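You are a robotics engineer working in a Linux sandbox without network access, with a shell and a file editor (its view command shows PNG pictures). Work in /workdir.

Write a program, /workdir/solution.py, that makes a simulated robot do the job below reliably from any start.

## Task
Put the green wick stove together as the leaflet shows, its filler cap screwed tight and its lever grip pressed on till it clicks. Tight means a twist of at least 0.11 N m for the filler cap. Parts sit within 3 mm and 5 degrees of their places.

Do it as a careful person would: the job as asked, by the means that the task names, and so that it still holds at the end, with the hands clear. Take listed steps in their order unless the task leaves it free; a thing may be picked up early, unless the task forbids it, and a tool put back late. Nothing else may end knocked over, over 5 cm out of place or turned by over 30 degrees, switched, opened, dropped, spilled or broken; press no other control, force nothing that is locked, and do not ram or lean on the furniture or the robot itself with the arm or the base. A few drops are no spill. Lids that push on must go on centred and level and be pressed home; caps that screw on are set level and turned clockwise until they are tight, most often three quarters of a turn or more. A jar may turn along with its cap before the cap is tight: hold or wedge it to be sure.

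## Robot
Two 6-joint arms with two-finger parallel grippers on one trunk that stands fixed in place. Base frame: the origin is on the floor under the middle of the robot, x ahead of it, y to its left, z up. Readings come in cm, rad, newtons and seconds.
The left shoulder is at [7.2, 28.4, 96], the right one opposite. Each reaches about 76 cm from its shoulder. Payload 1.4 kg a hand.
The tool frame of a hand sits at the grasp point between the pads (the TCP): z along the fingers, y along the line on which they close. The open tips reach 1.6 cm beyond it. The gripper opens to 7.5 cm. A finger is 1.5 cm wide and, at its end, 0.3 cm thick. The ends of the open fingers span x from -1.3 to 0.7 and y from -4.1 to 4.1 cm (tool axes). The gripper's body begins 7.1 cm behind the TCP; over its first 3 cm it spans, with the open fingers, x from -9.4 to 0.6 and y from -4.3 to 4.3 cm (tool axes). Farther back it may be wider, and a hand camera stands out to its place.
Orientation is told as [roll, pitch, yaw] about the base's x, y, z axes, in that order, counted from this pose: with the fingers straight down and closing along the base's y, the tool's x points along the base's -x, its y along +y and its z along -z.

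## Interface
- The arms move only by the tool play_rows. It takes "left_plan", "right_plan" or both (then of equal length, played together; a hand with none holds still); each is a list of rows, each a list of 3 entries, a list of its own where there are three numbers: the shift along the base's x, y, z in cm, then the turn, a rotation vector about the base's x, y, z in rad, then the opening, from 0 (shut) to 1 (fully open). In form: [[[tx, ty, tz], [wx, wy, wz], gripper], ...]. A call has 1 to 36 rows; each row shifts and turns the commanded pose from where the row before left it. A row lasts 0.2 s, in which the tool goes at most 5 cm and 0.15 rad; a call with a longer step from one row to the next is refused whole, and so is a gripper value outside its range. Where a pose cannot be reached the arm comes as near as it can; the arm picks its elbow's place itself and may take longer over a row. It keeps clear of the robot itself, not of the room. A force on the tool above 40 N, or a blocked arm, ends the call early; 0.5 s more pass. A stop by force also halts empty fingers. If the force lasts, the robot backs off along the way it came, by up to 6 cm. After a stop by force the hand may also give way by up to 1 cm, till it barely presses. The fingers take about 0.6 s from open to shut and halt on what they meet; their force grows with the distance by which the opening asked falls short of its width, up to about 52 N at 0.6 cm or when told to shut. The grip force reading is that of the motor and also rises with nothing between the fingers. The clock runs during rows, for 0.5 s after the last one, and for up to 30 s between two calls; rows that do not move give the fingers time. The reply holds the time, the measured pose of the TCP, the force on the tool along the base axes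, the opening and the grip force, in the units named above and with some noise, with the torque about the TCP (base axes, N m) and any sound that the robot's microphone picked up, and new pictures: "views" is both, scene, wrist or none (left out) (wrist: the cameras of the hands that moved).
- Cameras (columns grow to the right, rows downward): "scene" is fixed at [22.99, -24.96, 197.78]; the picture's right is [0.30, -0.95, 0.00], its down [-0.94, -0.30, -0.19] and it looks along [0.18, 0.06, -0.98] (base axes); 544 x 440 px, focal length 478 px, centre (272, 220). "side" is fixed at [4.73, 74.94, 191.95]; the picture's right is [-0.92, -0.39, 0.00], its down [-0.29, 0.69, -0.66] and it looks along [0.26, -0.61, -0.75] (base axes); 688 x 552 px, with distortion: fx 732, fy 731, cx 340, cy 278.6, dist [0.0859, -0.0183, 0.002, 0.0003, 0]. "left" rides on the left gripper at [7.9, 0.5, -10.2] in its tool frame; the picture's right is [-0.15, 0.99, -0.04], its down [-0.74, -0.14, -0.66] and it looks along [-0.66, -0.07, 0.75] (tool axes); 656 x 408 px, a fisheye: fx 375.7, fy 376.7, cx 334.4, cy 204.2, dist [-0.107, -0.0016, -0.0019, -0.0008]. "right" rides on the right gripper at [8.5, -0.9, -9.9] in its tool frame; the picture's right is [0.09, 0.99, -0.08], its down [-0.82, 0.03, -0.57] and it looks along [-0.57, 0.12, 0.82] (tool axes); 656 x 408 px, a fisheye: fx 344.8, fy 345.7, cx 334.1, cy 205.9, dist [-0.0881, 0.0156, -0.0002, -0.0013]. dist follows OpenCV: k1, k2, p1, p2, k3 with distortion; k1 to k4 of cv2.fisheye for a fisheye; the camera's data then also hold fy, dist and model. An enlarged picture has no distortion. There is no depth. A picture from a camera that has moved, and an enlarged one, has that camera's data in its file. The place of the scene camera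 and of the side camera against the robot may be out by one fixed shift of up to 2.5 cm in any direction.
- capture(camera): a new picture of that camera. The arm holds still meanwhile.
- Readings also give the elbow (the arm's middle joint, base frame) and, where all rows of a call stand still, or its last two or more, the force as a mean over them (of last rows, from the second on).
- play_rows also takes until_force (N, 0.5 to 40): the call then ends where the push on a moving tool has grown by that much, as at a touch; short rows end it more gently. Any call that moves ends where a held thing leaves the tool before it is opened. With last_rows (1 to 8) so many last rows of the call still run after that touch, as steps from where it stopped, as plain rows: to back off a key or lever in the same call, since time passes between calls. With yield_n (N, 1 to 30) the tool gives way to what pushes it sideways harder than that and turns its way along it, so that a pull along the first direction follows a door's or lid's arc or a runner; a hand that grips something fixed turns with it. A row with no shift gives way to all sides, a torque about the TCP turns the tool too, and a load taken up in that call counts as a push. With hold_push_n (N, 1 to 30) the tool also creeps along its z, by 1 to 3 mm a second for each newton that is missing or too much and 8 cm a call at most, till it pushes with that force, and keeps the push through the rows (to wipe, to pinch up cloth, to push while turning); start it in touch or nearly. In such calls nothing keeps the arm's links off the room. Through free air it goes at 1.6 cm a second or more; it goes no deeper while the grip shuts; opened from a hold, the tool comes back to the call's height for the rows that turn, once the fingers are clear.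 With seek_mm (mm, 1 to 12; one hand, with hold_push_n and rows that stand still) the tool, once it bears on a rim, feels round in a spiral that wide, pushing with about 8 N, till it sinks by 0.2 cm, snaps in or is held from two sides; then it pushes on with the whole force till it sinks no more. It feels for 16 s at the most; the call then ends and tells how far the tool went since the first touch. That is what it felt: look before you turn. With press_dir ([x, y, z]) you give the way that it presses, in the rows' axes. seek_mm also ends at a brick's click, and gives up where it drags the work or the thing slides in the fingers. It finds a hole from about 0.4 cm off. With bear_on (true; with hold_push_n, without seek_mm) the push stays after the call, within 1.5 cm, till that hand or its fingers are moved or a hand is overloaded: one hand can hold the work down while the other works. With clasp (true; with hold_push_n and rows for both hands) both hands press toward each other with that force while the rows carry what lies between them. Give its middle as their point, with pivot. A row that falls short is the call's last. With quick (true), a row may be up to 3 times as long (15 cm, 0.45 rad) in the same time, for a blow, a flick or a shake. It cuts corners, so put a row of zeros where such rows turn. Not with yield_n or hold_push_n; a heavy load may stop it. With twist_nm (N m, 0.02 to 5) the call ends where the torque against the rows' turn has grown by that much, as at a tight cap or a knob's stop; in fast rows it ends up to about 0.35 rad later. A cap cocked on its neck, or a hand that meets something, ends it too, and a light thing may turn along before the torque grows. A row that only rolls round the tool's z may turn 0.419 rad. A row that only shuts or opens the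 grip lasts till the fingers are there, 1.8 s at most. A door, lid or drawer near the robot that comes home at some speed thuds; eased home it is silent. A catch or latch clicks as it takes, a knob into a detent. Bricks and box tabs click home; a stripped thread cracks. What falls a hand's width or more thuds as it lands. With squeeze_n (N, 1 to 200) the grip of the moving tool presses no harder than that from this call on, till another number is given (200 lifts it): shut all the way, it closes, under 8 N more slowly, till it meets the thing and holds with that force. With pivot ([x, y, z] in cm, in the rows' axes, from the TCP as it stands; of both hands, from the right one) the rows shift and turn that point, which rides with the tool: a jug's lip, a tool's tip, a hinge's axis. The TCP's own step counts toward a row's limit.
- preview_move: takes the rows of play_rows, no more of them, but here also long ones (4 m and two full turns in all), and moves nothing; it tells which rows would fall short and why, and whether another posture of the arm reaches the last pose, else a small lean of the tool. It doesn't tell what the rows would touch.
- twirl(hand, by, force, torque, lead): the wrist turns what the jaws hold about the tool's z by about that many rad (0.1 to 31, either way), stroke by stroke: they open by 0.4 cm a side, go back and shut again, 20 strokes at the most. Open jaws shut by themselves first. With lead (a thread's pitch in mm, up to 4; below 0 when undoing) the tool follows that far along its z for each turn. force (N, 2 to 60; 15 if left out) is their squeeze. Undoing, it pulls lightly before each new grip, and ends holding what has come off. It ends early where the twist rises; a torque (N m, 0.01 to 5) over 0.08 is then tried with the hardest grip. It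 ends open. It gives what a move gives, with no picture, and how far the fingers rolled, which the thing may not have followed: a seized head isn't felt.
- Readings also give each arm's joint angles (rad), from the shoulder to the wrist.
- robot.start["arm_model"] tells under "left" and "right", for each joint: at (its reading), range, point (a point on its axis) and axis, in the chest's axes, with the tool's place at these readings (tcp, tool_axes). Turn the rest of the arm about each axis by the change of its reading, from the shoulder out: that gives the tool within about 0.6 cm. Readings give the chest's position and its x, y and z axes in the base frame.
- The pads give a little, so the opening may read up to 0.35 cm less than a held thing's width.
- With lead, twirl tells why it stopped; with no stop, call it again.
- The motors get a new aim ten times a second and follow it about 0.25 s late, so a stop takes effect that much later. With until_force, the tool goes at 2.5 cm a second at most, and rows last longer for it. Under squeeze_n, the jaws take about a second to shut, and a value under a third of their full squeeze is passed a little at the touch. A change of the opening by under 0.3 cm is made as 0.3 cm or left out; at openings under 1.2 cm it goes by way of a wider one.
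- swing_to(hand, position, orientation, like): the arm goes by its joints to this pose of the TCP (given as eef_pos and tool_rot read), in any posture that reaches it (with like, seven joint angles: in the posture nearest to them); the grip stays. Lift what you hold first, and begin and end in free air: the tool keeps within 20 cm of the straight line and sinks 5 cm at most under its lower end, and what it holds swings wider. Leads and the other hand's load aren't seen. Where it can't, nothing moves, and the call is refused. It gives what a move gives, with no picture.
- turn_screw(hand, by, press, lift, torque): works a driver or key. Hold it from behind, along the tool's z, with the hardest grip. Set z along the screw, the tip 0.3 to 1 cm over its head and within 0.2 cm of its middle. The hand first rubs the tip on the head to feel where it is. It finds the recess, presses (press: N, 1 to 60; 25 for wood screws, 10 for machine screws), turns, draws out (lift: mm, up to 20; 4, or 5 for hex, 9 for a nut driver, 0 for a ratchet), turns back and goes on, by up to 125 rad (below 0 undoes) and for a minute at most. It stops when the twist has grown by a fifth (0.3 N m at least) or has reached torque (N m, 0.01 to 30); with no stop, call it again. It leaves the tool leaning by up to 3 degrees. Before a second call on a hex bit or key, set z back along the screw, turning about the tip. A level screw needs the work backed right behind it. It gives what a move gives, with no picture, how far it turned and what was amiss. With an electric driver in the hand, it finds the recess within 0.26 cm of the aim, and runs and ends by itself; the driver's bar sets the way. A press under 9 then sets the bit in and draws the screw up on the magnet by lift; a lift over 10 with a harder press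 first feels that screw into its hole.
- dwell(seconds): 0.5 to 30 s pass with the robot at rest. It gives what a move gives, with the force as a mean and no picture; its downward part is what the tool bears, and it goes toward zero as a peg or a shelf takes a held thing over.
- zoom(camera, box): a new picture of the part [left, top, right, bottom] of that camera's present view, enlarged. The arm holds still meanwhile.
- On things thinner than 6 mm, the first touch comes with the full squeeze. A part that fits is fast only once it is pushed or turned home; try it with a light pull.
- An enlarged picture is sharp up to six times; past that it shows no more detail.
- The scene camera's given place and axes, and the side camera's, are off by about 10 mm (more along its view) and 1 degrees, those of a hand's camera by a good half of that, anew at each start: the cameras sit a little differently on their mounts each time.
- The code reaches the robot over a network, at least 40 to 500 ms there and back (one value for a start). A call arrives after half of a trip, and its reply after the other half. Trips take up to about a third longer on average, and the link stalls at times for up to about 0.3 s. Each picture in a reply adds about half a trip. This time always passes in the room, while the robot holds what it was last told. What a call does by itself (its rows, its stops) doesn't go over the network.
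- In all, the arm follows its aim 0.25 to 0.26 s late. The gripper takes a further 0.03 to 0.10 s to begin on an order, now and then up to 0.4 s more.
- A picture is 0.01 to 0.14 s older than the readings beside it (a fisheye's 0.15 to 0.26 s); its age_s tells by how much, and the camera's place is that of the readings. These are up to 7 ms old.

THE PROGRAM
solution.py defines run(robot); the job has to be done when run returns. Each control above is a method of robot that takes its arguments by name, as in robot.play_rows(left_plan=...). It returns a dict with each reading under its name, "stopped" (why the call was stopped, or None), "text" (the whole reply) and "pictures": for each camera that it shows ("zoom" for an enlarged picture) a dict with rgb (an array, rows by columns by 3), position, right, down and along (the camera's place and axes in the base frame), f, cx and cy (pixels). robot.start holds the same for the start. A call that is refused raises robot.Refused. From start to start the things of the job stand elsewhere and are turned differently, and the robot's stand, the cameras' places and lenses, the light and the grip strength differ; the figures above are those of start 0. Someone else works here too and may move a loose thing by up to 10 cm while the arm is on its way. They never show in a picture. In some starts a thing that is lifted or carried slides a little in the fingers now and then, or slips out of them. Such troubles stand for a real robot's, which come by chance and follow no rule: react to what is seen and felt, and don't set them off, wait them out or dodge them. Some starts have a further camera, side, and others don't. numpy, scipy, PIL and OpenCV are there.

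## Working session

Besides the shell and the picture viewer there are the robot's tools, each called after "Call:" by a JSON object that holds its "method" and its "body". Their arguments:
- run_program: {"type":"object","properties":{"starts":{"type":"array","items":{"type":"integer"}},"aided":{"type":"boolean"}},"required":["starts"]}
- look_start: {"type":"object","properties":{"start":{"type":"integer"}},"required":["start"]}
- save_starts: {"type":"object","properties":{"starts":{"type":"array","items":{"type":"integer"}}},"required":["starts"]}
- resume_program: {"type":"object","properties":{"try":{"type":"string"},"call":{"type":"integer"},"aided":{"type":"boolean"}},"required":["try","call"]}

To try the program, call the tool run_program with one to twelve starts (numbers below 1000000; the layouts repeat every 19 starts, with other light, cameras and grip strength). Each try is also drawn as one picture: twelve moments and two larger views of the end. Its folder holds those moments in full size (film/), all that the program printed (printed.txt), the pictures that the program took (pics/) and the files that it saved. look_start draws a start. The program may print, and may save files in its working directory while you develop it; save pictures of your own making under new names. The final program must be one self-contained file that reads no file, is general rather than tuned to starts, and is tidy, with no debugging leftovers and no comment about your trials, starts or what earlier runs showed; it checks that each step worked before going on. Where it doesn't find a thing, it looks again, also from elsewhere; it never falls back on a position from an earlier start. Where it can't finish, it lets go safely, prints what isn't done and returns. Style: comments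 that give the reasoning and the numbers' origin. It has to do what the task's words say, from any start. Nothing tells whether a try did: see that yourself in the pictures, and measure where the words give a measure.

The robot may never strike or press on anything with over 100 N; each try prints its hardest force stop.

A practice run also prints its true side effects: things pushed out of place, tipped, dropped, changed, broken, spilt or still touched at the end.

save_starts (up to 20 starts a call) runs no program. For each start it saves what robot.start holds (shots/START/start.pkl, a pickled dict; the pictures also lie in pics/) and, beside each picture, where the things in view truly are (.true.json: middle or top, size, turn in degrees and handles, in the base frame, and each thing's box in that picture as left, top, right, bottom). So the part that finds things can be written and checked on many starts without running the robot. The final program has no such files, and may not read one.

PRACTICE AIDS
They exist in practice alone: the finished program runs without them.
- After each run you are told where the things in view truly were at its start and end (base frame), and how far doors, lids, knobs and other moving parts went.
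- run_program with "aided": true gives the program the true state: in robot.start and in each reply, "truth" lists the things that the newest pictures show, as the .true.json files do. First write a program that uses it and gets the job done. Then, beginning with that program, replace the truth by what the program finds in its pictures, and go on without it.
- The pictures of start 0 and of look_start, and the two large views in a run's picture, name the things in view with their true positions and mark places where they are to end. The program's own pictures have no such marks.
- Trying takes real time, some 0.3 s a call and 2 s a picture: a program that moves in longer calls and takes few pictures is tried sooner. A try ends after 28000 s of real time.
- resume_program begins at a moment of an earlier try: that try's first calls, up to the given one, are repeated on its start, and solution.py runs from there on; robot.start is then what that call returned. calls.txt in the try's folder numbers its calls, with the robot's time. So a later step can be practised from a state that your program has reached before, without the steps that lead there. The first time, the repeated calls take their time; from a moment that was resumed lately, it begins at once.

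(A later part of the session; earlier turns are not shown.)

```bash
cd /workdir; cat src/m_handle.py src/n_job.py
```

```text
from l_plan import *

# ---------------------------------------------------------------------------
# Taking a part and setting it down
# ---------------------------------------------------------------------------

HANGING = spread([0.3, 0.3, 0.7], 0.04)  # what lifting a tight rod may do to its rack
STEERING = np.array([0.4, 0.4, 0.4, 0.02, 0.02, 0.04])  # a step of it that a look still follows


def misfit(part, T):
    """How far a part is from a pose, as a share of the 3 mm and 5 degrees that the task allows.
    Heights count for less: a part that is down is down, and it's the shapes that are off."""
    aim = part.placed(respun(part.name, T, part.T))
    return max(norm((part.middle - aim.middle) * [1, 1, 0.6]) / 0.3,
               norm(between(aim.T, part.T)[3:]) / (5 * DEG))


def in_hand(arm, size):
    """How a held part may have slid and turned between the pads, which fix it across them."""
    return spread(size * np.array([0.4, 0.1, 0.4]), size * np.array([0.05, 0.12, 0.05]),
                  PINCH - arm.held.frame.local[:3, 3])


def holds(arm):
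    """The jaws read about 1 mm under a part's width, and up to 3.5 mm."""
    return arm.gap > 0.12 and abs(arm.gap + 0.1 - arm.width) < 0.4


def reach(arm, tool, hover):
    """Aim from so high over the tool's pose, and come down to it."""
    arm.settle(shifted(tool, hover * UP), 0.15, PINCH)
    arm.droop = arm.lead
    arm.slide(shifted(tool, 0.3 * UP), 1.0)
    arm.settle(tool, 0.08, PINCH, tries=5)


def take_hold(arm, part, T):
    """Shut the jaws on a part that is at T."""
    held = inv(arm.T) @ T
    arm.set_gap(0)
    if not holds(arm):
        arm.set_gap(0)  # the gripper is late at times
    if not holds(arm):
        arm.world.mislay(part)
        raise Trouble(f"the jaws missed the {part.name}")
    arm.held = part
    part.frame.put(arm, arm.T @ held, NO_SLACK)
    part.frame.loosen(spread([0.08, 0.15, 0.08], 0.03, PINCH - held[:3, 3]))


def trace_rack(world, arm, rack):
    """See how a rack hangs on the rod in the hand, or where it has come down."""
    flat = upright([*rack.T[:2, 3], world.level], yaw_of(rack.T))
    if not (world.look({rack: HANGING, arm.held: in_hand(arm, 0.5)})[0]
            and extent(rack)[:, 2].min() > world.level - 0.4):
        rack.frame.put(world.table, flat, ON_TABLE)
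        if not world.look({rack: ON_TABLE})[0]:
            raise Trouble(f"it can't be seen whether the {arm.held.name} comes out of its rack")


def steady(world, arm, rack, aim):
    """The tool's next pose for a hanging rack, which drifts and sags: a little toward where it
    stood, the rod upright, its lowest corner some mm up, but no part of it high enough to fall."""
    step = between(rack.T, respun(rack.name, rack.home, rack.T))
    step[3:5] = np.cross(arm.held.T[:3, 2], UP)[:2]
    step = np.clip(step / 2 / STEERING, -1, 1) * STEERING
    corners = extent(rack)[::2, 2] - world.level
    step[2] = arm.T[2, 3] - aim[2, 3] + max(min(0.9 - corners.min(), 1.6 - corners.max()), 0)
    turned = nudge(rack.T, step) @ inv(rack.T) @ aim
    return turned if arm.leeway(turned) > 2 * LEEWAY else shifted(aim, step[2] * UP)


def draw_out(world, arm, rack):
    """Lift a rod out of its rack. A post may sit so tight that the rack comes along: then it is
    held just clear of the table, until the rack has slid off it by its own weight."""
    rod, start, stood = arm.held, arm.T, rack.T
    aim = shifted(start, 0.9 * UP)
    try:
        for _ in range(45):  # that takes about 15 minutes
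            arm.lift(aim, 1.0)
            trace_rack(world, arm, rack)
            foot = rack.own(rod.T[:3, 3])
            if rack.at(foot * [1, 1, 0])[2] < world.level + 0.35:  # the rack stands
                if foot[2] > 5.7:
                    return
                rise = 5.0 if rod.name == "wick" else 0.9
                aim = shifted(aim, (arm.T[2, 3] - aim[2, 3] + rise) * UP)
                continue
            if rod.name == "wick" or foot[2] > 5.7:
                break
            rack.home = stood if rack.home is None else rack.home
            aim = steady(world, arm, rack, aim)
            for _ in range(2):
                world.call("dwell", seconds=30)
                rod.frame.loosen(in_hand(arm, 0.2))  # it creeps in the fingers, too
        raise Trouble(f"the {rod.name} doesn't come out of its rack")
    except Trouble:
        if holds(arm) and rack.own(rod.T[:3, 3])[2] < 4.5:
            arm.slide(shifted(arm.T, (start[2, 3] - arm.T[2, 3]) * UP), 0.7)
            let_go(world, arm, rack.frame, rod.T, 2.5)
        raise


def let_go(world, arm, base, T, gap):
    part, arm.held = arm.held, None
    part.frame.put(base, T, spread([0.08, 0.08, 0.12], 0.012))
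    arm.set_gap(gap)
    return part


def come_down(world, arm, T):
    """Someone may move a thing while the arm is on its way. So it halts over the height of all
    loose things, as far as it reaches, and looks round before it goes down among them."""
    rises = np.arange(0, max(world.level + 13.5 - T[2, 3], 0) + 1)
    poses = shifted(T, rises[:, None] * UP)
    free = room(world, arm, arm.joints(poses), 1.0)
    fine = (arm.leeway(poses) > LEEWAY) & (free > free[0] - 0.25) | (rises == 0)
    travel(world, arm, poses[fine][-1])
    near = [part for part in world.on(world.table) if norm(part.middle - T[:3, 3]) < part.radius + 25]
    for part in displaced(world, near, [arm.side, *world.fixed]):
        world.lose(part)
    if rises[fine][-1] > 1:
        travel(world, arm, T)


def pick(world, move):
    arm, part, source = move.arm, move.part, move.source
    grasp, before, rack = source.grasp(move.index), part.T, world.owner(source.base)
    planned, posture = source.T @ grasp, inv(part.T) @ source.T
    arm.opening, arm.width = source.gaps[move.index[1]], grasps(part)[2][move.index[1]]
    come_down(world, arm, shifted(planned, 4.5 * UP))
    slacks = {rack: NUDGED, part: IN_RACK} if rack else {part: NUDGED}
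    if world.look(slacks)[0] is False:
        world.lose(rack or part)
    seen = respun(part.name, part.T, before) @ posture
    tool = seen @ grasp
    if norm(between(planned, tool)[:3]) > 1.2:
        raise Trouble(f"the {part.name} has moved")
    tips = hand_balls(arm.opening)
    lowest = np.min(apply(tool, tips[:, :3])[:, 2] - tips[:, 3])
    deeper = 0.2 * (part.name == "stand")  # its band is only 6 mm high
    tool = shifted(tool, max(world.level + 0.1 - lowest, -deeper) * UP)
    reach(arm, tool, 2.8)
    take_hold(arm, part, seen)
    if rack and rack is not world.tank:
        draw_out(world, arm, rack)
    elif not source.is_fast:
        arm.lift(shifted(arm.T, (source.depth + 2.3) * UP))


def make_room(world, part):
    """Pull the tank away from a part that lies close by it, by its neck or a socket: only once,
    and by less than the 5 cm that a thing may end out of place."""
    tank = world.tank
    knob = max(tank.at([NECK, *SOCKETS + 3 * UP]), key=lambda top: norm(top - part.middle))
    way = 4.0 * unit((knob - tank.T[:3, 3]) * [1, 1, 0])
    tools = pose(knob - 0.7 * UP, hand_axes(YAWS, TILTS[:, None])).reshape(-1, 4, 4) @ pose(-PINCH)
    merits = [quality(world, arm, None, tools, 4.5, 3.6, False)
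              * (arm.leeway(shifted(tools, 2 * way)) > LEEWAY) for arm in world.arms]
    skin = tank.at(tank.shape.skin(1.5)) + way
    if (world.pulled or tank.distance(part.middle[None])[0] > part.radius + 6 or not np.any(merits)
            or clearance(world.things(tank, *world.on(tank.frame)), skin, 0.0, 1.0) < 0.5):
        raise Trouble(f"no hand can get the {part.name} to a place")
    side, best = divmod(np.argmax(merits), len(tools))
    arm, tool = world.arms[side], tools[best]
    watch(world, world.other(arm), knob + UP, [arm.T, tool, shifted(tool, way)])
    arm.opening, grasp = 3.6, inv(tank.T) @ tool
    come_down(world, arm, shifted(tool, 4.5 * UP))
    if world.look({tank: NUDGED})[0] is False:
        world.lose(tank)
    reach(arm, tank.T @ grasp, 2.8)
    arm.set_gap(0)
    world.pulled, start = True, arm.T
    for _ in range(8):  # each go adds a few newtons, till the tank follows
        left = 4.0 - between(start, arm.T)[:3] @ unit(way)
        if left > 0.3:
            arm.slide(shifted(start, way * min(1.25 - left / 4, 1)), 0.5)
    arm.relax()
    tank.frame.put(world.table, shifted(tank.T, between(start, arm.T)[:3] * [1, 1, 0]), NUDGED)
    arm.set_gap(3.6)
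    arm.slide(shifted(arm.T, 4.5 * UP))
    if not world.look({tank: NUDGED})[0]:
        world.lose(tank)


def lay_down(world, arm):
    """Let a part down on a free spot just as it is held, even if it then falls over."""
    part, foot, load = arm.held, arm.linkage.foot[:3, 3], load_balls(arm)
    for lean, spot in itertools.product((0, 0.3, -0.3, -0.6), free_spots(world, part, 30)):
        turn = about(2, bearing(spot - foot)) @ about(1, -lean) @ about(2, -arm.q[0])
        T = pose(spot, turn) @ shifted(arm.T, -part.middle)
        T = shifted(T, (world.level + 0.3 - np.min(apply(T, load[:, :3])[:, 2] - load[:, 3])) * UP)
        poses = shifted(T, np.outer([4, 0], UP))
        if arm.leeway(poses).min() > LEEWAY and room(world, arm, arm.joints(poses), 1).min() > 0.1:
            travel(world, arm, poses[0])
            arm.slide(T, 0.7)
            world.mislay(let_go(world, arm, world.table, part.T, min(arm.gap + 1.5, FULL_GAP)))
            return arm.slide(poses[0])
    raise Trouble(f"there is no place for the {part.name}")


class Delivery:
    """Bringing a held part down on a place."""

    def __init__(self, world, move):
        self.world, self.move = world, move
        self.arm, self.part, self.target = move.arm, move.part, move.target
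        self.base, self.index = world.owner(move.target.base), (move.index[0], *AS_HELD)
        self.grasp, self.aside = None, np.zeros(3)

    def tool(self, height):
        """The tool's pose that has the part so high over its place."""
        held, T = self.part.frame.local, self.target.T
        T = respun(self.part.name, T, T @ self.grasp @ held)
        return shifted(T, self.aside + height * UP) @ inv(held)

    @property
    def height(self):
        return self.part.T[2, 3] - self.target.T[2, 3]

    @property
    def foot(self):
        return self.part.frame.local[:3, 3]

    def look(self, slack):
        """Look at the part and at what it goes on; whether the part is where it should be."""
        part, base = self.part, self.base
        points = np.r_[extent(part), self.target.T[:3, 3] + circle(6, 8, min(self.target.depth, 9))]
        verdicts = self.world.look({base: NUDGED, part: slack} if base else {part: slack}, points)
        if base and verdicts[0] is False:
            self.world.lose(base)
        return verdicts[-1] is not False

    def check(self):
        """Look how the part is held now, as it may slide; gives how far that moved the aim."""
        before = self.tool(0)
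        if not (self.look(in_hand(self.arm, 1)) or self.look(in_hand(self.arm, 3))):
            raise Trouble(f"it can't be seen how the {self.part.name} sits in the hand")
        return norm(between(before, self.tool(0)) * [1, 1, 1, 4, 4, 4])

    def aim(self):
        """Choose the hand's heading at the place, for the grasp as it truly is."""
        old = self.target
        self.target = Place(self.world, self.part, old.base, old.local, old.drop)
        if self.target.serves[self.index] <= 0:
            raise Trouble(f"the {self.part.name} can't be set down as it is held")
        self.grasp = self.target.grasp(self.index)

    def approach(self):
        for _ in range(4):
            self.aim()
            travel(self.world, self.arm, self.tool(self.target.depth + 2.5))
            if self.check() < 1.0:
                return
        raise Trouble(f"the {self.part.name} keeps sliding in the hand")

    def align(self, height):
        for _ in range(3):
            self.arm.settle(self.tool(height + 0.8), 0.15, self.foot)
            moved = self.check()
            if moved < 0.3:
                break
        if moved > 0.6:  # something gives way before the hand: don't chase it
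            raise Trouble(f"the place for the {self.part.name} doesn't keep still")
        self.arm.settle(self.tool(height + 0.35), 0.05, self.foot)
        self.arm.droop = self.arm.lead

    def sink(self, start, end):
        """Lower the part, the first bit by itself; False if something stops it. Friction makes
        the arm lag by up to 0.6 cm, so twice that much strain means a touch (of some 5 N)."""
        for height in np.linspace(max(start - 0.6, end), end, int((start - end) / 2.5) + 2):
            self.arm.slide(self.tool(height), 0.7)
            while self.height > height + 0.3:
                if self.arm.strain[2] < -1.3:
                    self.arm.relax()
                    return self.part.name in RODS and self.height < 1.3  # then it's the bottom
                self.arm.slide(self.tool(height), 0.7)
        return True

    def lower(self, end):
        """Down to that height, with a look and a fresh aim before each narrow passage. The two
        big sleeves have theirs on the burner plate."""
        gates = [self.target.depth] + [0.8] * int(self.target.depth > 9.5 * self.part.scale)
        for gate, stop in zip(gates, [gate + 1.0 for gate in gates[1:]] + [end]):
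            for turn in range(5):
                self.aside = polar(0.15 * (turn > 1), 2.1 * turn)  # feel round if it doesn't go in
                self.align(gate)
                if self.sink(gate, stop):
                    break
            else:
                raise Trouble(f"the {self.part.name} doesn't go in")

    def fit(self):
        """Bring the part home and see that it is there before it is let go."""
        end = self.target.drop + (0.3 if self.part.name == "wick" else 0.1)
        for turn in range(3):
            self.lower(end)
            self.arm.settle(self.tool(end), 0.06, self.foot, tries=3)
            self.check()
            if misfit(self.part, shifted(self.target.T, end * UP)) < 0.7 + 0.3 * turn:
                return
            self.arm.slide(self.tool(self.target.depth + 0.8))
        raise Trouble(f"the {self.part.name} doesn't sit right")

    def release(self, height=0.0):
        part, target = self.part, self.target
        rest = shifted(respun(part.name, target.T, part.T), height * UP)
        rest[:2, 3] = part.T[:2, 3]
        let_go(self.world, self.arm, target.base, rest, target.gaps[-1])
        self.arm.slide(shifted(self.arm.T, 4.5 * UP))
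        if not self.look(play(part)):
            self.world.lose(part)

    def run(self):
        self.approach()
        self.fit()
        self.release()


class Raking(Delivery):
    def run(self):
        self.approach()
        self.lower(0.4)
        for self.target in self.move.way:
            self.aim()
            self.arm.slide(self.tool(0.4), 0.7)
            self.arm.settle(self.tool(0.4), 0.2, self.foot)
        catch, back = self.move.catch, unit(between(self.target.T, self.move.target.T)[:3])
        shift = self.target.T[:3, 3] + (self.part.bore - 1) * back - catch.middle
        catch.frame.put(self.world.table, shifted(catch.T, shift * [1, 1, 0]), ON_TABLE)
        self.arm.lift(self.tool(3.0))


class Fastening(Delivery):
    """What gets fast on the tank is never lifted once it is on, or the tank would come along."""

    @property
    def is_on(self):
        return norm(self.part.T[:3, 3] - self.target.T[:3, 3]) < self.target.depth + 0.5

    def run(self):
        try:
            if self.is_on:
                self.aim()
            else:
                self.approach()
                self.lower(self.START)
            self.fasten()
        finally:
            if self.arm.held and self.is_on:
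                self.arm.relax()
                self.release(max(self.height, 0))


class Pressing(Fastening):
    START = 0.5  # the grip slides down its pin freely until it is 3 mm from home

    def fasten(self):
        arm, sounds = self.arm, self.world.sounds
        # The pin is outside the tank's foot. A push that leans inward doesn't tip the tank.
        way = -UP - 0.1 * self.base.T[:3, 0]
        for force in range(3, 36, 3):  # push fits take up to about 25 N
            with contextlib.suppress(Trouble):  # the robot may take the push for a blocked arm
                arm.bear(self.tool(self.height), force * way, self.foot, rest=2)
            clicked = any("snap" in sound or "click" in sound for sound in sounds)
            if clicked:
                break
        for share in (0.6, 0.3):
            arm.bear(self.tool(self.height), share * force * way, self.foot)
        if not clicked:
            raise Trouble("the grip doesn't click")


class Screwing(Fastening):
    """The cap takes nearly three turns. The neck is mostly too far for a hand that points
    straight down, so the tilted hand is led round it, stroke by stroke."""

    START = 1.0  # on the neck's rim
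    TIGHT = 0.22  # N m over the free run: twice what is asked, and 7 times the reading's noise
    PUSH = 4.0  # N: makes the thread catch, and keeps the tank from turning along

    def headings(self, heading, step):
        """The headings that the hand can go through from this one on, that way round."""
        free = self.target.free[self.index[:3]]
        onward = (heading + step * np.arange(1, 20)) % len(YAWS)
        return list(itertools.takewhile(lambda next_: free[next_] > 0.6 * free.max(), onward))

    def regrip(self, heading):
        """Let go, swing back and take hold again, at the height that the cap has come to."""
        arm, cap, target = self.arm, self.part, self.target
        arm.relax()
        rest = shifted(target.T, max(self.height, 0) * UP)
        let_go(self.world, arm, target.base, rest, target.gaps[-1])
        back = [heading] + self.headings(heading, 1)
        arm.follow(arm.joints(shifted(rest, 1.5 * UP) @ target.grasps[-1, 0, back]), 4.0)
        if not self.look(spread([0.15, 0.15, 0.3], 0.04)):
            self.world.lose(cap)
        self.grasp = target.grasps[-1, 0, back[-1]]
        reach(arm, shifted(target.T, self.height * UP) @ self.grasp, 1.5)
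        take_hold(arm, cap, cap.T)
        return back[-1]

    def fasten(self):
        arm, heading, twists = self.arm, self.target.heading(self.index), []
        while len(twists) < 6 * len(YAWS):
            stroke = self.headings(heading, -1)
            for heading in stroke or [heading]:
                self.grasp = self.target.grasps[-1, 0, heading]
                arm.bear(self.tool(self.height), -self.PUSH * UP, self.foot)
                twists.append(arm.moment[2])
                free_run = np.clip(np.median(twists), -0.1, 0.1)  # the joints' friction
                if np.sum(twists[-6:] - free_run > self.TIGHT) >= 2 and self.height < 0.35:
                    return
            heading = self.regrip(heading)
        raise Trouble("the cap doesn't get tight")
from m_handle import *

# ---------------------------------------------------------------------------
# The job
# ---------------------------------------------------------------------------

STEPS = ("grip", "cap", "wick", "narrow sleeve", "spreader", "wide sleeve", "shield", "post",
         "ring", "stand")  # as the leaflet numbers them
PATIENCE = 8  # mishaps with one part, after which it is given up
MISHAPS = (Trouble, ValueError, IndexError, cv2.error)  # a fit may break down on a useless picture


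def carry(world, move):
    arm, part, source, target = move.arm, move.part, move.source, move.target
    kind = Raking if move.way else Delivery
    kind = {"grip": Pressing, "cap": Screwing}[part.name] if target.is_fast else kind
    grasp = target.grasp(move.index)
    strokes = target.grasps[move.index[1:3]][target.free[move.index[:3]] * (kind is Screwing) > 0]
    busy = [arm.T, source.T @ source.grasp(move.index), *target.T @ strokes[::2],
            shifted(target.T @ grasp, target.depth * UP)]
    load = [*apply(inv(grasp), part.shape.middle * part.scale), part.radius]
    watch(world, world.other(arm), target.T[:3, 3] + (target.depth + 2) * UP, busy, load)
    if not arm.held:
        pick(world, move)
    kind(world, move).run()
    if move.catch:
        set_aside(world, arm)
        world.mislay(move.catch)


def open_seats(world, name):
    """The farthest first, so that the hand needn't reach over what is already in."""
    taken = [part.seat for part in world.named(name) if part.seat is not None]
    free = [seat for seat in seats(name, world.scale)
            if all(norm(seat[:2, 3] - other[:2, 3]) > 1 for other in taken)]
    return sorted(free, key=lambda seat: -(world.tank.T @ seat)[0, 3])


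def set_aside(world, arm):
    source = present_place(world, arm.held)
    move = best_move(Move(world, source, stop, stop.serves) for stop in stopovers(world, arm.held))
    if move and world.mishaps < PATIENCE / 2:
        carry(world, move)
    else:
        lay_down(world, arm)


def advance(world, name):
    """Make one move toward having all parts of that name in place."""
    for arm in world.arms:
        if arm.held and (arm.held.name != name or world.mishaps >= PATIENCE / 2):
            set_aside(world, arm)
    take_stock(world)
    astray = [rod for rack in world.missing for rod in world.on(rack.frame)]
    loose = sorted((part for part in world.named(name) if part.seat is None and part not in astray),
                   key=lambda part: part.T[0, 3])
    if not loose:
        raise Trouble(f"the {name} is nowhere to be seen")
    begun = [part for part in loose if part.frame.parent in (*world.arms, world.tank.frame)]
    free = open_seats(world, name)
    if begun and begun[0].frame.parent is world.tank.frame:  # it didn't sit well: once more
        free.sort(key=lambda seat: norm(seat[:3, 3] - begun[0].frame.local[:3, 3]))
    move = next_move(world, begun[:1] or loose, free[0])
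    if move:
        carry(world, move)
    elif begun and begun[0].frame.parent in world.arms:
        set_aside(world, begun[0].frame.parent)
    else:
        make_room(world, loose[0])
    if move and move.target.is_seat:
        move.part.seat = move.target.local
        inspect(world, move.part)
        world.mishaps = 0
    else:
        world.mishaps += 0.5  # so that detours can't go on for ever


def inspect(world, part):
    """A part that lies loose in its seat is taken up again if it isn't well within the limits."""
    if part.name not in FASTENED and misfit(part, world.tank.T @ part.seat) > 0.75:
        part.seat = None
        raise Trouble(f"the {part.name} doesn't sit well")


def get_clear(world):
    """After a mishap: find out what the hands hold, and take them up and away."""
    for arm in world.arms:
        if arm.held and not holds(arm):
            part, arm.held = arm.held, None
            with contextlib.suppress(Trouble):
                world.lose(part)
        with contextlib.suppress(Trouble):
            arm.relax()
            if not arm.held and arm.opening == 0:
                arm.set_gap(min(arm.gap + 1, FULL_GAP))
            back_off(world, arm)
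    for arm in sorted(world.arms, key=lambda arm: -arm.outward * arm.T[1, 3]) * 2:
        if not arm.held:  # a part stays over the table
            park(world, arm)


def assemble(world):
    for name in STEPS:
        while open_seats(world, name):
            try:
                advance(world, name)
            except MISHAPS as trouble:
                print(f"{name}: {trouble}")
                world.mishaps += 1
                get_clear(world)
            if world.mishaps >= PATIENCE:
                raise Trouble(f"the {name} can't be put in")


def run(robot):
    world = World(robot)
    try:
        survey(world)
        assemble(world)
        print("The stove is put together.")
    except MISHAPS as trouble:
        undone = [name for name in STEPS if not world.tank or open_seats(world, name)]
        print(f"Stopped: {trouble}. Not done: {', '.join(undone)}.")
        for arm in world.arms:
            if arm.held:
                with contextlib.suppress(Trouble):
                    lay_down(world, arm)
    get_clear(world)
```

```bash
cd /workdir; cat src/l_plan.py src/g_arm.py
```

```text
from k_survey import *

# ---------------------------------------------------------------------------
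# Choosing the arm and the grasp
# ---------------------------------------------------------------------------

PINCH = np.array([0, 0, 0.8])  # on the tool: half way from its centre point to the fingertips
# For a hand heading along the part's x: where it may pinch, the width there, and the free space
# that each open finger gets. The hand may come from any heading, so sleeves are taken by their
# wall and rings by their band at the side, where the fingers lie along it.
PINCHES = {
    "grip": ([(0, 0, 1.7), (0, 0, 1.4)], (2.1, 2.8), 0.65),
    "cap": ([(0, 0, 1.45)], 3.2, 0.85),
    "wick": ([(0, 0, 10.1)], 0.9, 0.65),
    "narrow sleeve": ([(0, 0, 6.0)], 5.7, 0.9),
    "spreader": ([(0, 0, 2.3)], 1.4, 0.8),
    "wide sleeve": ([(0, -4.78, 7.8), (0, 4.78, 7.8)], 0.3, 0.63),
    "shield": ([(0, -6.0, 9.25), (0, 6.0, 9.25)], 0.3, 0.53),
    "post": ([(0, 0, 12.9), (0, 0, 13.7)], 1.18, 0.65),
    "ring": ([(0, -8.65, 1.9), (0, 8.65, 1.9)], 4.64, 0.9),
    "stand": ([(0, -7.5, 1.15), (0, 7.5, 1.15)], 1.1, 0.7),
}
SPARE_ON_SEAT = {"shield": 0.18, "cap": 0.35}  # the wide sleeve and the burner plate are close by
YAWS, TILTS = np.arange(48) * 7.5 * DEG, np.arange(-18, 19) * 7.5 * DEG
AS_HELD = (-1, 0, 0)  # where `grasps` lists the one that a part is in
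GOOD = 0.5  # a quality above which no detour is worth looking for


@functools.lru_cache(None)
def pinch_poses(name, scale):
    """Tool poses in a part's frame, by pinch, tilt and heading; which of them have the hand
    clear of the rest of the part; and the width of each pinch."""
    points, width, spare = PINCHES[name]
    ahead = pose(scale * np.array(points)[:, None, None], hand_axes(0.0, TILTS[:, None]))
    usable = np.ones((len(points), len(TILTS), len(YAWS)), bool)
    if name == "grip":  # its second pinch is from end to end, which there are but two ways of
        ahead[1, :2, 0, :3, :3] = about(0, np.array([-90, 90]) * DEG) @ FINGERS_DOWN
        usable[1, 2:] = False
    tools = upright((0, 0, 0), YAWS) @ ahead @ pose(-PINCH)
    balls, part = hand_balls(np.max(width) + 2 * spare), Thing(name, SHAPES[name], np.eye(4), scale)
    usable &= clearance([part], apply(tools, balls[:, :3]), balls[:, 3], 0.3) > 0.1
    return tools, usable, scale * np.broadcast_to(width, len(points))


def grasps(part):
    """Those, and for a part in a hand one more pinch: the true one."""
    tools, usable, widths = pinch_poses(part.name, round(part.scale * 200) / 200)
    if isinstance(part.frame.parent, Arm):
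        tools = np.r_[tools, 0 * tools[:1] + upright((0, 0, 0), YAWS) @ inv(part.frame.local)]
        usable, widths = np.r_[usable, np.zeros_like(usable[:1])], [*widths, part.frame.parent.width]
        usable[AS_HELD[:2]] = True
    return tools, usable, widths


def quality(world, arm, part, tools, rise, gap, taken):
    """How well each of these tool poses serves to grasp a part, with a straight way `rise` cm up
    from it: about 1 with ample joint leeway and room round the hand, 0 if it can't be done.
    A grasp that is taken already has known errors, so it needs less margin."""
    balls, result = hand_balls(gap), np.zeros(len(tools))
    if gap < 3.1:  # farther back, jaws that shut on something thin might catch a rod as well
        balls = np.r_[balls, hand_balls(0)]
    centres, radii = balls[:, :3], balls[:, 3]
    leeway = np.minimum(arm.leeway(tools), arm.leeway(shifted(tools, rise * UP))) + 0.04 * taken
    heights = tools[:, 2, :3] @ centres.T + tools[:, 2, 3:] - radii - world.level
    # A pinch may be up to 0.6 cm shallower, so as to keep the tips off the table.
    body, tips = heights[:, centres[:, 2] < -3].min(1), heights.min(1) + 0.6
    keep = (leeway > LEEWAY) & (body > 0.8 - 0.4 * taken) & (tips > 0)
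    if not keep.any():
        return result
    tools = tools[keep]
    rising = apply(tools, centres) + np.multiply.outer([0, 2, 4.5], UP)[:, None, None]
    read = apply(arm.as_read(arm.joints(tools)), centres)  # by this the robot keeps off itself
    free = np.minimum(clearance(world.things(part), rising, radii, 1.0).min(0) + 0.25 * taken,
                      clearance([TRUNK, arm.shoulder], read, radii, 1.0) + 0.3)
    scores = np.clip([leeway[keep] / 0.3, free / 0.5, body[keep] / 2], 0, 2)
    # Among those that serve, an upright hand with level jaws is the best.
    awkward = 0.1 * np.arccos(np.clip(-tools[:, 2, 2], -1, 1)) + np.abs(tools[:, 2, 1]).clip(0, 0.2)
    result[keep] = ((free > 0.05) * np.minimum(scores.min(0), tips[keep] / 0.6).clip(0, 1)
                    * (0.8 + 0.05 * scores.sum(0) - awkward))
    return result


class Place:
    """A pose of a part on a base frame, and how well each arm grasps it there, or `drop` cm over
    it. `depth` is how far the part has to rise to be free."""

    def __init__(self, world, part, base, local, drop=0.0, share=1.0):
        self.part, self.base, self.local, self.drop = part, base, local, drop
        self.is_seat = base is world.tank.frame
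        self.is_fast = self.is_seat and part.name in FASTENED
        self.depth = part.scale * (SEAT_DEPTH[part.name] if self.is_seat else
                                   HOLE_DEPTH if world.owner(base) else 0.5)
        points, _, spare = PINCHES[part.name]
        spare = SPARE_ON_SEAT.get(part.name, spare) if self.is_seat else spare
        self.grasps, usable, widths = grasps(part)
        self.gaps = [round(min(width + 2 * spare, FULL_GAP), 1) for width in widths]
        self.free = self.each = np.zeros((2, *usable.shape))
        for side, pinch in np.ndindex(2, len(widths)):
            tools, taken = shifted(self.T, drop * UP) @ self.grasps[pinch], pinch == len(points)
            use = usable[pinch] & (np.abs(tools[..., 2, 1]) < 0.35 + 0.3 * taken)
            self.each[side, pinch][use] = (1 - 0.04 * pinch) * quality(
                world, world.arms[side], part, tools[use], self.depth - drop + 2.5,
                self.gaps[pinch], taken)
        if part.name == "post" and base in [rack.frame for rack in world.named("long rack")]:
            self.each[:, 1:] = 0  # while a tight post is drawn, it creeps 1 cm out of the fingers
        if self.is_fast and part.name == "cap":  # the longer the clockwise stroke, the better
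            ahead = [np.roll(self.free, steps, -1) for steps in range(12)]
            self.each = np.minimum.accumulate(ahead).mean(0)
        # Grasps that the part's symmetry makes the same count as the best of them.
        repeats = SYMMETRY.get(part.name, len(YAWS))
        self.serves = share * self.each.reshape(*self.each.shape[:-1], repeats, -1).max(-2)
        if base in world.arms:
            self.serves[:] = 0
            self.serves[(world.arms.index(base), *AS_HELD)] = 1

    @property
    def T(self):
        return self.base.T @ self.local

    def heading(self, index):
        """The best of the headings that count as one in `serves`."""
        same = np.arange(index[3], len(YAWS), self.serves.shape[-1])
        return same[self.each[index[:3]][same].argmax()]

    def grasp(self, index):
        return self.grasps[index[1], index[2], self.heading(index)]


class Move:
    """Carrying a part from one place to another; `worth` says how good each grasp is there."""

    def __init__(self, world, source, target, worth, discount=1.0):
        both = np.minimum(source.serves, worth) * (1 + 0.05 * (source.serves + worth))
        # After a mishap, don't insist on the very same grasp.
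        both *= 1 - 0.1 * min(world.mishaps, 4) * world.random.random(both.shape)
        self.index = np.unravel_index(both.argmax(), both.shape)
        self.value, self.arm = discount * both[self.index], world.arms[self.index[0]]
        self.part, self.source, self.target = source.part, source, target
        self.catch, self.way = None, []  # if the part is to rake something: that, and where along


def present_place(world, part):
    return Place(world, part, part.frame.parent, part.frame.local)


def postures(world, part):
    """Its present place. Of a rod that lies, the other end may be the top as well, and a short
    part that lies swivels into jaws that are somewhat askew."""
    yield present_place(world, part)
    if part.frame.parent is world.table and abs(part.T[2, 2]) < 0.5:
        turns = [np.pi] if part.name in RODS else [0.35, -0.35] * (part.name in FASTENED)
        for turn in turns:
            T = upright(part.middle, turn) @ shifted(part.T, -part.middle)
            yield Place(world, part, world.table, inv(world.table.T) @ T, share=abs(np.cos(turn)) ** 4)


def on_table(world, spots):
    """The table surely reaches as far as the things that stood on it."""
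    return np.max(spots[..., :2] @ world.top[:, :2].T + world.top[:, 2], -1) < -3


def elbow_room(world, spots, *without):
    """How far spots on the table are from the other things."""
    column = spots[..., None, :] + np.multiply.outer([1, 4, 7, 10], UP)
    free = clearance(world.things(*without), column, 0.0, without[0].radius + 6)
    for thing in set(world.named("ring", "stand", *SLEEVES)) - set(without):
        free[norm(spots - thing.T[:3, 3]) < thing.bore] = 0
    return free


def free_spots(world, part, count):
    """Roomy spots on the table, well apart from each other."""
    spots = np.insert(lattice(*WORK_AREA, 1.5), 2, world.level, 1)
    free = (elbow_room(world, spots, part) - part.radius) * on_table(world, spots)
    spots, free, chosen = spots[free > 1], free[free > 1], []
    apart = 30 - 0.5 * norm(spots[:, :2] - [35, 0])  # first where both arms reach well
    for _ in range(min(count, len(spots))):
        chosen.append(spots[np.argmax(np.minimum(apart, 14) + free - 0.15 * spots[:, 0])])
        apart = np.minimum(apart if len(chosen) > 1 else np.inf, norm(spots - chosen[-1]))
    return chosen


def stopovers(world, part):
    """Places at which a part can be let go and taken anew. Rods stand only in a rack."""
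    for base, local in vacancies(world, part):
        if base is not world.tank and (part.name, base.name) != ("post", "long rack"):
            yield Place(world, part, base.frame, local)
    rests = [np.eye(4)] * (part.name not in RODS)
    rests += [lying(part.name)] * int(part.name in ROLLERS and part.T[2, 2] < 0.7)
    for place, rest in itertools.product(free_spots(world, part, 12), rests):
        count = 1 + 3 * (part.name in SYMMETRY) if rest[2, 2] > 0.9 else 12
        for yaw in np.arange(count) * 2 * np.pi / SYMMETRY.get(part.name, 1) / count:
            T = upright(place, yaw) @ pose(rest[:3, 3] * part.scale, rest[:3, :3])
            yield Place(world, part, world.table, inv(world.table.T) @ T)


def detour(world, sources, targets):
    """The first of up to four moves that bring a part to a target by way of stopovers."""
    stops, moves = list(stopovers(world, sources[0].part)), []
    worth = np.max([target.serves for target in targets], 0)
    for discount in (0.6, 0.4, 0.27) if stops else ():
        worths = [np.minimum(stop.serves, np.minimum(stop.serves, worth).max()) for stop in stops]
        moves += [Move(world, source, *pair, discount)
                  for pair in zip(stops, worths) for source in sources]
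        worth = np.max(worths, 0)
    return moves


def clearing(world, source):
    """Moves that set a loose part aside which keeps the hands from the source."""
    part = source.part
    for other in world.on(world.table):
        near = norm(other.middle - part.middle) < other.radius + part.radius + 12
        if other is part or other.name not in PINCHES or not near:
            continue
        world.parts.remove(other)
        freed = present_place(world, part).serves.max()
        world.parts.append(other)
        if freed > source.serves.max() + 0.3:
            start = present_place(world, other)
            yield from (Move(world, start, stop, stop.serves, 0.25 * freed)
                        for stop in stopovers(world, other)
                        if norm(stop.T[:3, 3] - part.middle) > other.radius + 15)


def raking(world, part, sleeve):
    """Moves that put a sleeve over a small part which no hand gets at, and drag it to the open."""
    source, slack = present_place(world, sleeve), sleeve.bore - part.radius - 0.7
    for start in part.middle * [1, 1, 0] + circle(slack, 12, world.level) if slack > 0 else ():
        ways = start + polar(np.arange(0, 31, 2.5)[:, None], YAWS)
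        ends = ways - polar(sleeve.bore - 1, YAWS)  # the part trails at the sleeve's wall
        reach = np.min([norm(ends - arm.linkage.foot[:3, 3]) for arm in world.arms], 0)
        merit = np.minimum(elbow_room(world, ends, sleeve, part), 5) + np.minimum(100 - reach, 35)
        passable = (elbow_room(world, ways, sleeve, part) > sleeve.bore + 0.8) & (reach <= reach[0])
        merit *= np.minimum.accumulate(passable) * on_table(world, ends)
        steps, way = divmod(merit.argmax(), len(YAWS))
        if steps > 2:
            places = [Place(world, sleeve, world.table, inv(world.table.T) @ pose(spot))
                      for spot in ways[:steps + 1, way]]
            worth = np.min([place.serves for place in places], 0)
            move = Move(world, source, places[0], worth, 0.1 * (merit.max() / 40) ** 4)
            move.catch, move.way = part, places[1:]
            yield move


def best_move(moves):
    return max((move for move in moves if move.value > 0), key=lambda move: move.value, default=None)


def next_move(world, parts, seat):
    """The best way to get one of these like parts to the seat, or nearer to it; if any."""
    # A socket far behind the shield may only be reached by letting the post fall the last cm.
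    targets = [Place(world, parts[0], world.tank.frame, seat, drop, 1 - 0.6 * drop)
               for drop in ((0.0, 1.0) if parts[0].name == "post" else (0.0,))]
    sources, moves = [], []
    for source in itertools.chain.from_iterable(postures(world, part) for part in parts):
        sources.append(source)
        moves += [Move(world, source, target, target.serves) for target in targets]
        if max(move.value for move in moves) > 0.95:
            break
    source = max(sources, key=lambda source: source.serves.max())
    if max(move.value for move in moves) < GOOD and not source.is_fast:
        moves += detour(world, [each for each in sources if each.part is source.part], targets)
        moves += clearing(world, source) if source.serves.max() < GOOD else []
    if max(move.value for move in moves) < 0.05 and source.base is world.table:
        for sleeve in world.named(*SLEEVES):
            moves += raking(world, source.part, sleeve) if sleeve.seat is None else []
    return best_move(moves)
from f_parts import *

# ---------------------------------------------------------------------------
# An arm: where it truly is, and how to get it somewhere
# ---------------------------------------------------------------------------

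FULL_GAP = 7.5
# Sections through a finger, from pictures of it: z, x from and to, y from and to its inner face.
FINGER = np.array([(-5.8, -8.85, 0.56, 0.4, 2.7), (-3.8, -4.39, 0.55, 0.24, 1.9),
                   (-1.16, -1.94, 0.53, 0.08, 0.79), (1.55, -0.57, 0.55, 0.0, 0.3)])


class Trouble(Exception):
    """A step didn't work out."""


@functools.lru_cache(64)
def hand_shape(gap):
    pieces = [block([(x, side * (gap / 2 + y), section[0]) for section in pair
                     for x in section[1:3] for y in section[3:]], BLACK)
              for side in (-1, 1) for pair in zip(FINGER, FINGER[1:])]
    half = max(4.5, gap / 2 + 2.9)
    return Shape(*pieces, box((-9.4, 0.6), (-half, half), (-9.2, -5.8), BLACK, edges=False))


@functools.lru_cache(64)
def hand_balls(gap):
    """The hand as rows of x, y, z and radius: motor, camera and its stalk, body, fingers."""
    balls = [(-4.4, 0, z, 3.2) for z in (-11, -14, -17)] + [(9.6, 0, -12, 2.2), (8.4, 0, -10.5, 1.6)]
    balls += [(x, 0, -12.2, 1.2) for x in (0, 2, 4, 6)]
    half = max(3.2, gap / 2 + 1.6)
    balls += [(x, y, -7.7, 1.6) for x in np.linspace(-8, -0.8, 4) for y in np.linspace(-half, half, 4)]
    for z in (1.42, 0.9, 0.3, -0.4, -1.16, -2, -2.9, -3.8, -4.8, -5.8):
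        x0, x1, y0, y1 = (np.interp(z, FINGER[:, 0], column) for column in FINGER.T[1:])
        r = (y1 - y0) / 2
        balls += [(x, side * (gap / 2 + y0 + r), z, r)
                  for x in np.linspace(x0 + r, x1 - r, 3 if z > -4 else 4) for side in (-1, 1)]
    return np.array(balls)


def camera_pose(picture):
    axes = np.transpose([picture["right"], picture["down"], picture["along"]])
    return pose(picture["position"], rot(rotvec(axes)))


class Arm:
    """The readings come from the motors. The true tool pose T follows from them with the arm's
    foot, its joints' zeros and a little play in each joint, all unknowns of the belief."""

    PLAY = np.diag(np.square([0.0012, 0.001, 0.0012, 0.0022, 0.0022, 0.002]))  # scatter of fixes
    LASH = 0.0015  # rad by which the turntable trails its motor, which no weight takes up
    STIFFNESS = np.array([80, 80, 80, 10, 10, 10])  # N m per rad: force read against joint lag

    def __init__(self, world, side):
        start, belief = world.robot.start, world.belief
        self.world, self.side, self.belief = world, side, belief
        self.outward = 1 if side == "left" else -1
        self.linkage = Linkage(start, side)
        self.foot = Frame(belief, None, self.linkage.foot, spread(0.75, 0.012))
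        self.shoulder = Balls(self.linkage.foot[None, :3, 3], np.array([5.5]))  # its hand stops there
        self.zeros, self.play = belief.take(spread(0.03, 0.03)), belief.take(self.PLAY)
        self.held, self.width = None, 0.0  # the part in the jaws, and how wide it is there
        self.lash, self.q = 0.0, None
        self.read(start)
        mount = inv(self.as_read(self.q)) @ camera_pose(start["pictures"][side])
        self.camera = Frame(belief, self, mount, spread(0.5, 0.009))
        self.opening = FULL_GAP
        # The soft joints trail their command: in free air by `droop`, and by more under a force.
        self.command, self.droop = self.as_read(self.q), np.zeros(6)

    def read(self, reply):
        axes = Rotation.from_euler("xyz", reply[self.side + "_tool_rot"]).as_matrix()
        tool = pose(reply[self.side + "_eef_pos"], axes @ FINGERS_DOWN)
        q = self.linkage.inverse(inv(self.linkage.foot) @ tool)
        if self.q is not None:
            self.lash = np.clip(self.lash - (q[0] - self.q[0]), -self.LASH, self.LASH)
            self.belief.fade(self.play, np.exp(-0.003 - norm(q - self.q) / 0.8), self.PLAY)
        self.q, self.links = q, q + self.linkage.sag(q) + [self.lash, 0, 0, 0, 0, 0]
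        self.gap = reply[self.side + "_finger_gap"]
        self.force = np.array(reply[self.side + "_ft_force"], float)
        self.moment = np.array(reply[self.side + "_moment"], float)

    def as_read(self, q):
        return self.linkage.foot @ self.linkage.forward(q)

    @property
    def angles(self):
        return self.links + self.belief.x[self.zeros] + self.belief.x[self.play]

    @property
    def T(self):
        return self.foot.T @ self.linkage.forward(self.angles)

    def twists(self):
        J, foot = self.foot.twists(), self.foot.T
        _, points, axes = self.linkage.chain(self.angles)
        J[:, self.play] = J[:, self.zeros] = turning(axes @ foot[:3, :3].T, apply(foot, points))
        return J

    def joints(self, T):
        """The readings at which the tool truly is at T."""
        q = self.linkage.inverse(inv(self.foot.T) @ T) - (self.angles - self.links)
        return q - self.linkage.sag(q) - [self.lash, 0, 0, 0, 0, 0]

    def leeway(self, T):
        straight = self.linkage.inverse(inv(self.foot.T) @ T)[..., 2] - self.linkage.limits[2, 0]
        return np.minimum(self.linkage.leeway(self.joints(T)), straight)

    def balls(self, q, on_tool):
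        """Centres and radii for the links and for balls that ride on the tool, at readings q."""
        tool, points, _ = self.linkage.chain(q + self.angles - self.q)
        mix = np.maximum(0, 1 - np.abs(np.r_[np.linspace(1.4, 3, 9), 3.5][:, None] - np.arange(6)))
        centres = np.concatenate([mix @ points, apply(tool, on_tool[:, :3])], -2)
        return apply(self.foot.T, centres), np.r_[np.full(len(mix), 4.8), on_tool[:, 3]]

    @property
    def lead(self):
        return self.linkage.inverse(inv(self.linkage.foot) @ self.command) - self.q

    @property
    def strain(self):
        """The cm by which the tool would move if nothing held it back."""
        return between(self.as_read(self.q), self.as_read(self.q + self.lead - self.droop))[:3]

    def play_rows(self, commands, rest=1, **options):
        """Command these poses, one in each row, and add some still rows."""
        commands = [self.command, *commands]
        commands = np.array(commands + commands[-1:] * rest)
        for first in range(0, len(commands) - 1, 36):
            batch = commands[first:first + 37]
            rows = [[step[:3], step[3:], float(self.opening / FULL_GAP)]
                    for step in between(batch[:-1], batch[1:]).tolist()]
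            reply = self.world.call("play_rows", **{self.side + "_plan": rows}, **options)
            self.command = batch[-1]
            if reply["stopped"] or "out of reach" in reply["text"]:
                self.command, self.droop = self.as_read(self.q), np.zeros(6)
                raise Trouble(reply["stopped"] or f"the {self.side} arm fell short")

    def follow(self, path, pace, **options):
        """Go through the readings in `path` at `pace` cm a row, easing in and out."""
        path = np.concatenate([[self.q], np.reshape(path, (-1, 6))]) + self.lead
        fine = np.concatenate([np.linspace(a, b, 20) for a, b in zip(path, path[1:])])
        steps = between(self.as_read(fine[:-1]), self.as_read(fine[1:]))
        # 36 cm to the radian keeps a turn within its limit as long as a shift is.
        way = np.r_[0, np.cumsum(np.maximum(norm(steps[:, :3]), 36 * norm(steps[:, 3:])))]
        ease = [0.3, 0.6] if way[-1] > 2 * pace else []
        rows = np.cumsum(ease + [1] * int(way[-1] / pace + 1 - 2 * sum(ease)) + ease[::-1])
        stops = np.transpose([np.interp(rows / rows[-1] * way[-1], way, joint) for joint in fine.T])
        self.play_rows(self.as_read(stops), **options)

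    def slide(self, T, pace=1.5, **options):
        """Go in a straight line."""
        line = nudge(self.T, np.linspace(0, between(self.T, T), 6)[1:])
        self.follow(self.joints(line), pace, **options)

    def lift(self, T, pace=1.5):
        """Go straight up to T. A load makes the arm sag, which a second go makes up for."""
        self.slide(T, pace)
        if T[2, 3] - self.T[2, 3] > 0.3:
            self.slide(T, pace)

    def bear(self, T, force, point, **options):
        """Go to T and press with a force at that point of the tool. Each joint is commanded just
        as far beyond as its spring needs, so that the soft wrist doesn't fold under the load."""
        lead = self.droop + self.linkage.torques(self.q, force, point) / self.STIFFNESS
        self.follow(self.joints(T) + lead - self.lead, 3.0, **options)

    def relax(self):
        """Take the strain out of the joints."""
        self.follow(self.q + self.droop - self.lead, 2.0)

    def settle(self, T, within, point=(0, 0, 0), tries=8):
        """Friction leaves the soft joints a little off their aim: correct until that point of
        the tool is within so many cm of where T puts it. Returns how far off it is."""
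        for turn in range(tries + 1):
            miss = norm((apply(self.T, point) - apply(T, point)) * [1, 1, 0.5])
            miss = max(miss, 6 * norm(between(self.T, T)[3:]))
            if miss < within * (1 + 0.15 * turn) or turn == tries:
                return miss
            if turn and norm(self.strain) > 2.2:
                self.relax()
                raise Trouble(f"something is in the {self.side} hand's way")
            self.follow(self.joints(T), 2.0)

    def set_gap(self, gap):
        self.opening = gap
        self.play_rows([], rest=2)
```

```bash
cd /workdir; cat tools/ev.sh; tools/ev.sh runs/034_start85 80 130 | cut -c1-220; cat runs/034_start85/printed.txt | tail
```

```text
#!/bin/bash
# usage: tools/ev.sh run from to [pattern]
awk -v a=$2 -v b=$3 '$1>=a && $1<=b' runs/$1/log.txt | grep -E "${4:-=====|TROUBLE|RESULT|SPOT|EXAM|VOTE|hold|BLOCK|TEXT}" | sed 's/@.*gaps/gaps/; s/  */ /g; s/\[ /[/g; s/ cpu.*//' | cut -c1-150
grip: no hand can get the grip to a place
grip: no hand can get the grip to a place
grip: no hand can get the grip to a place
grip: no hand can get the grip to a place
grip: no hand can get the grip to a place
grip: no hand can get the grip to a place
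grip: no hand can get the grip to a place
grip: no hand can get the grip to a place
Stopped: the grip can't be put in. Not done: grip, cap, wick, narrow sleeve, spreader, wide sleeve, shield, post, ring, stand.awk: fatal: cannot open file `runs/runs/034_start85/log.txt' for reading: No such file or directory
```

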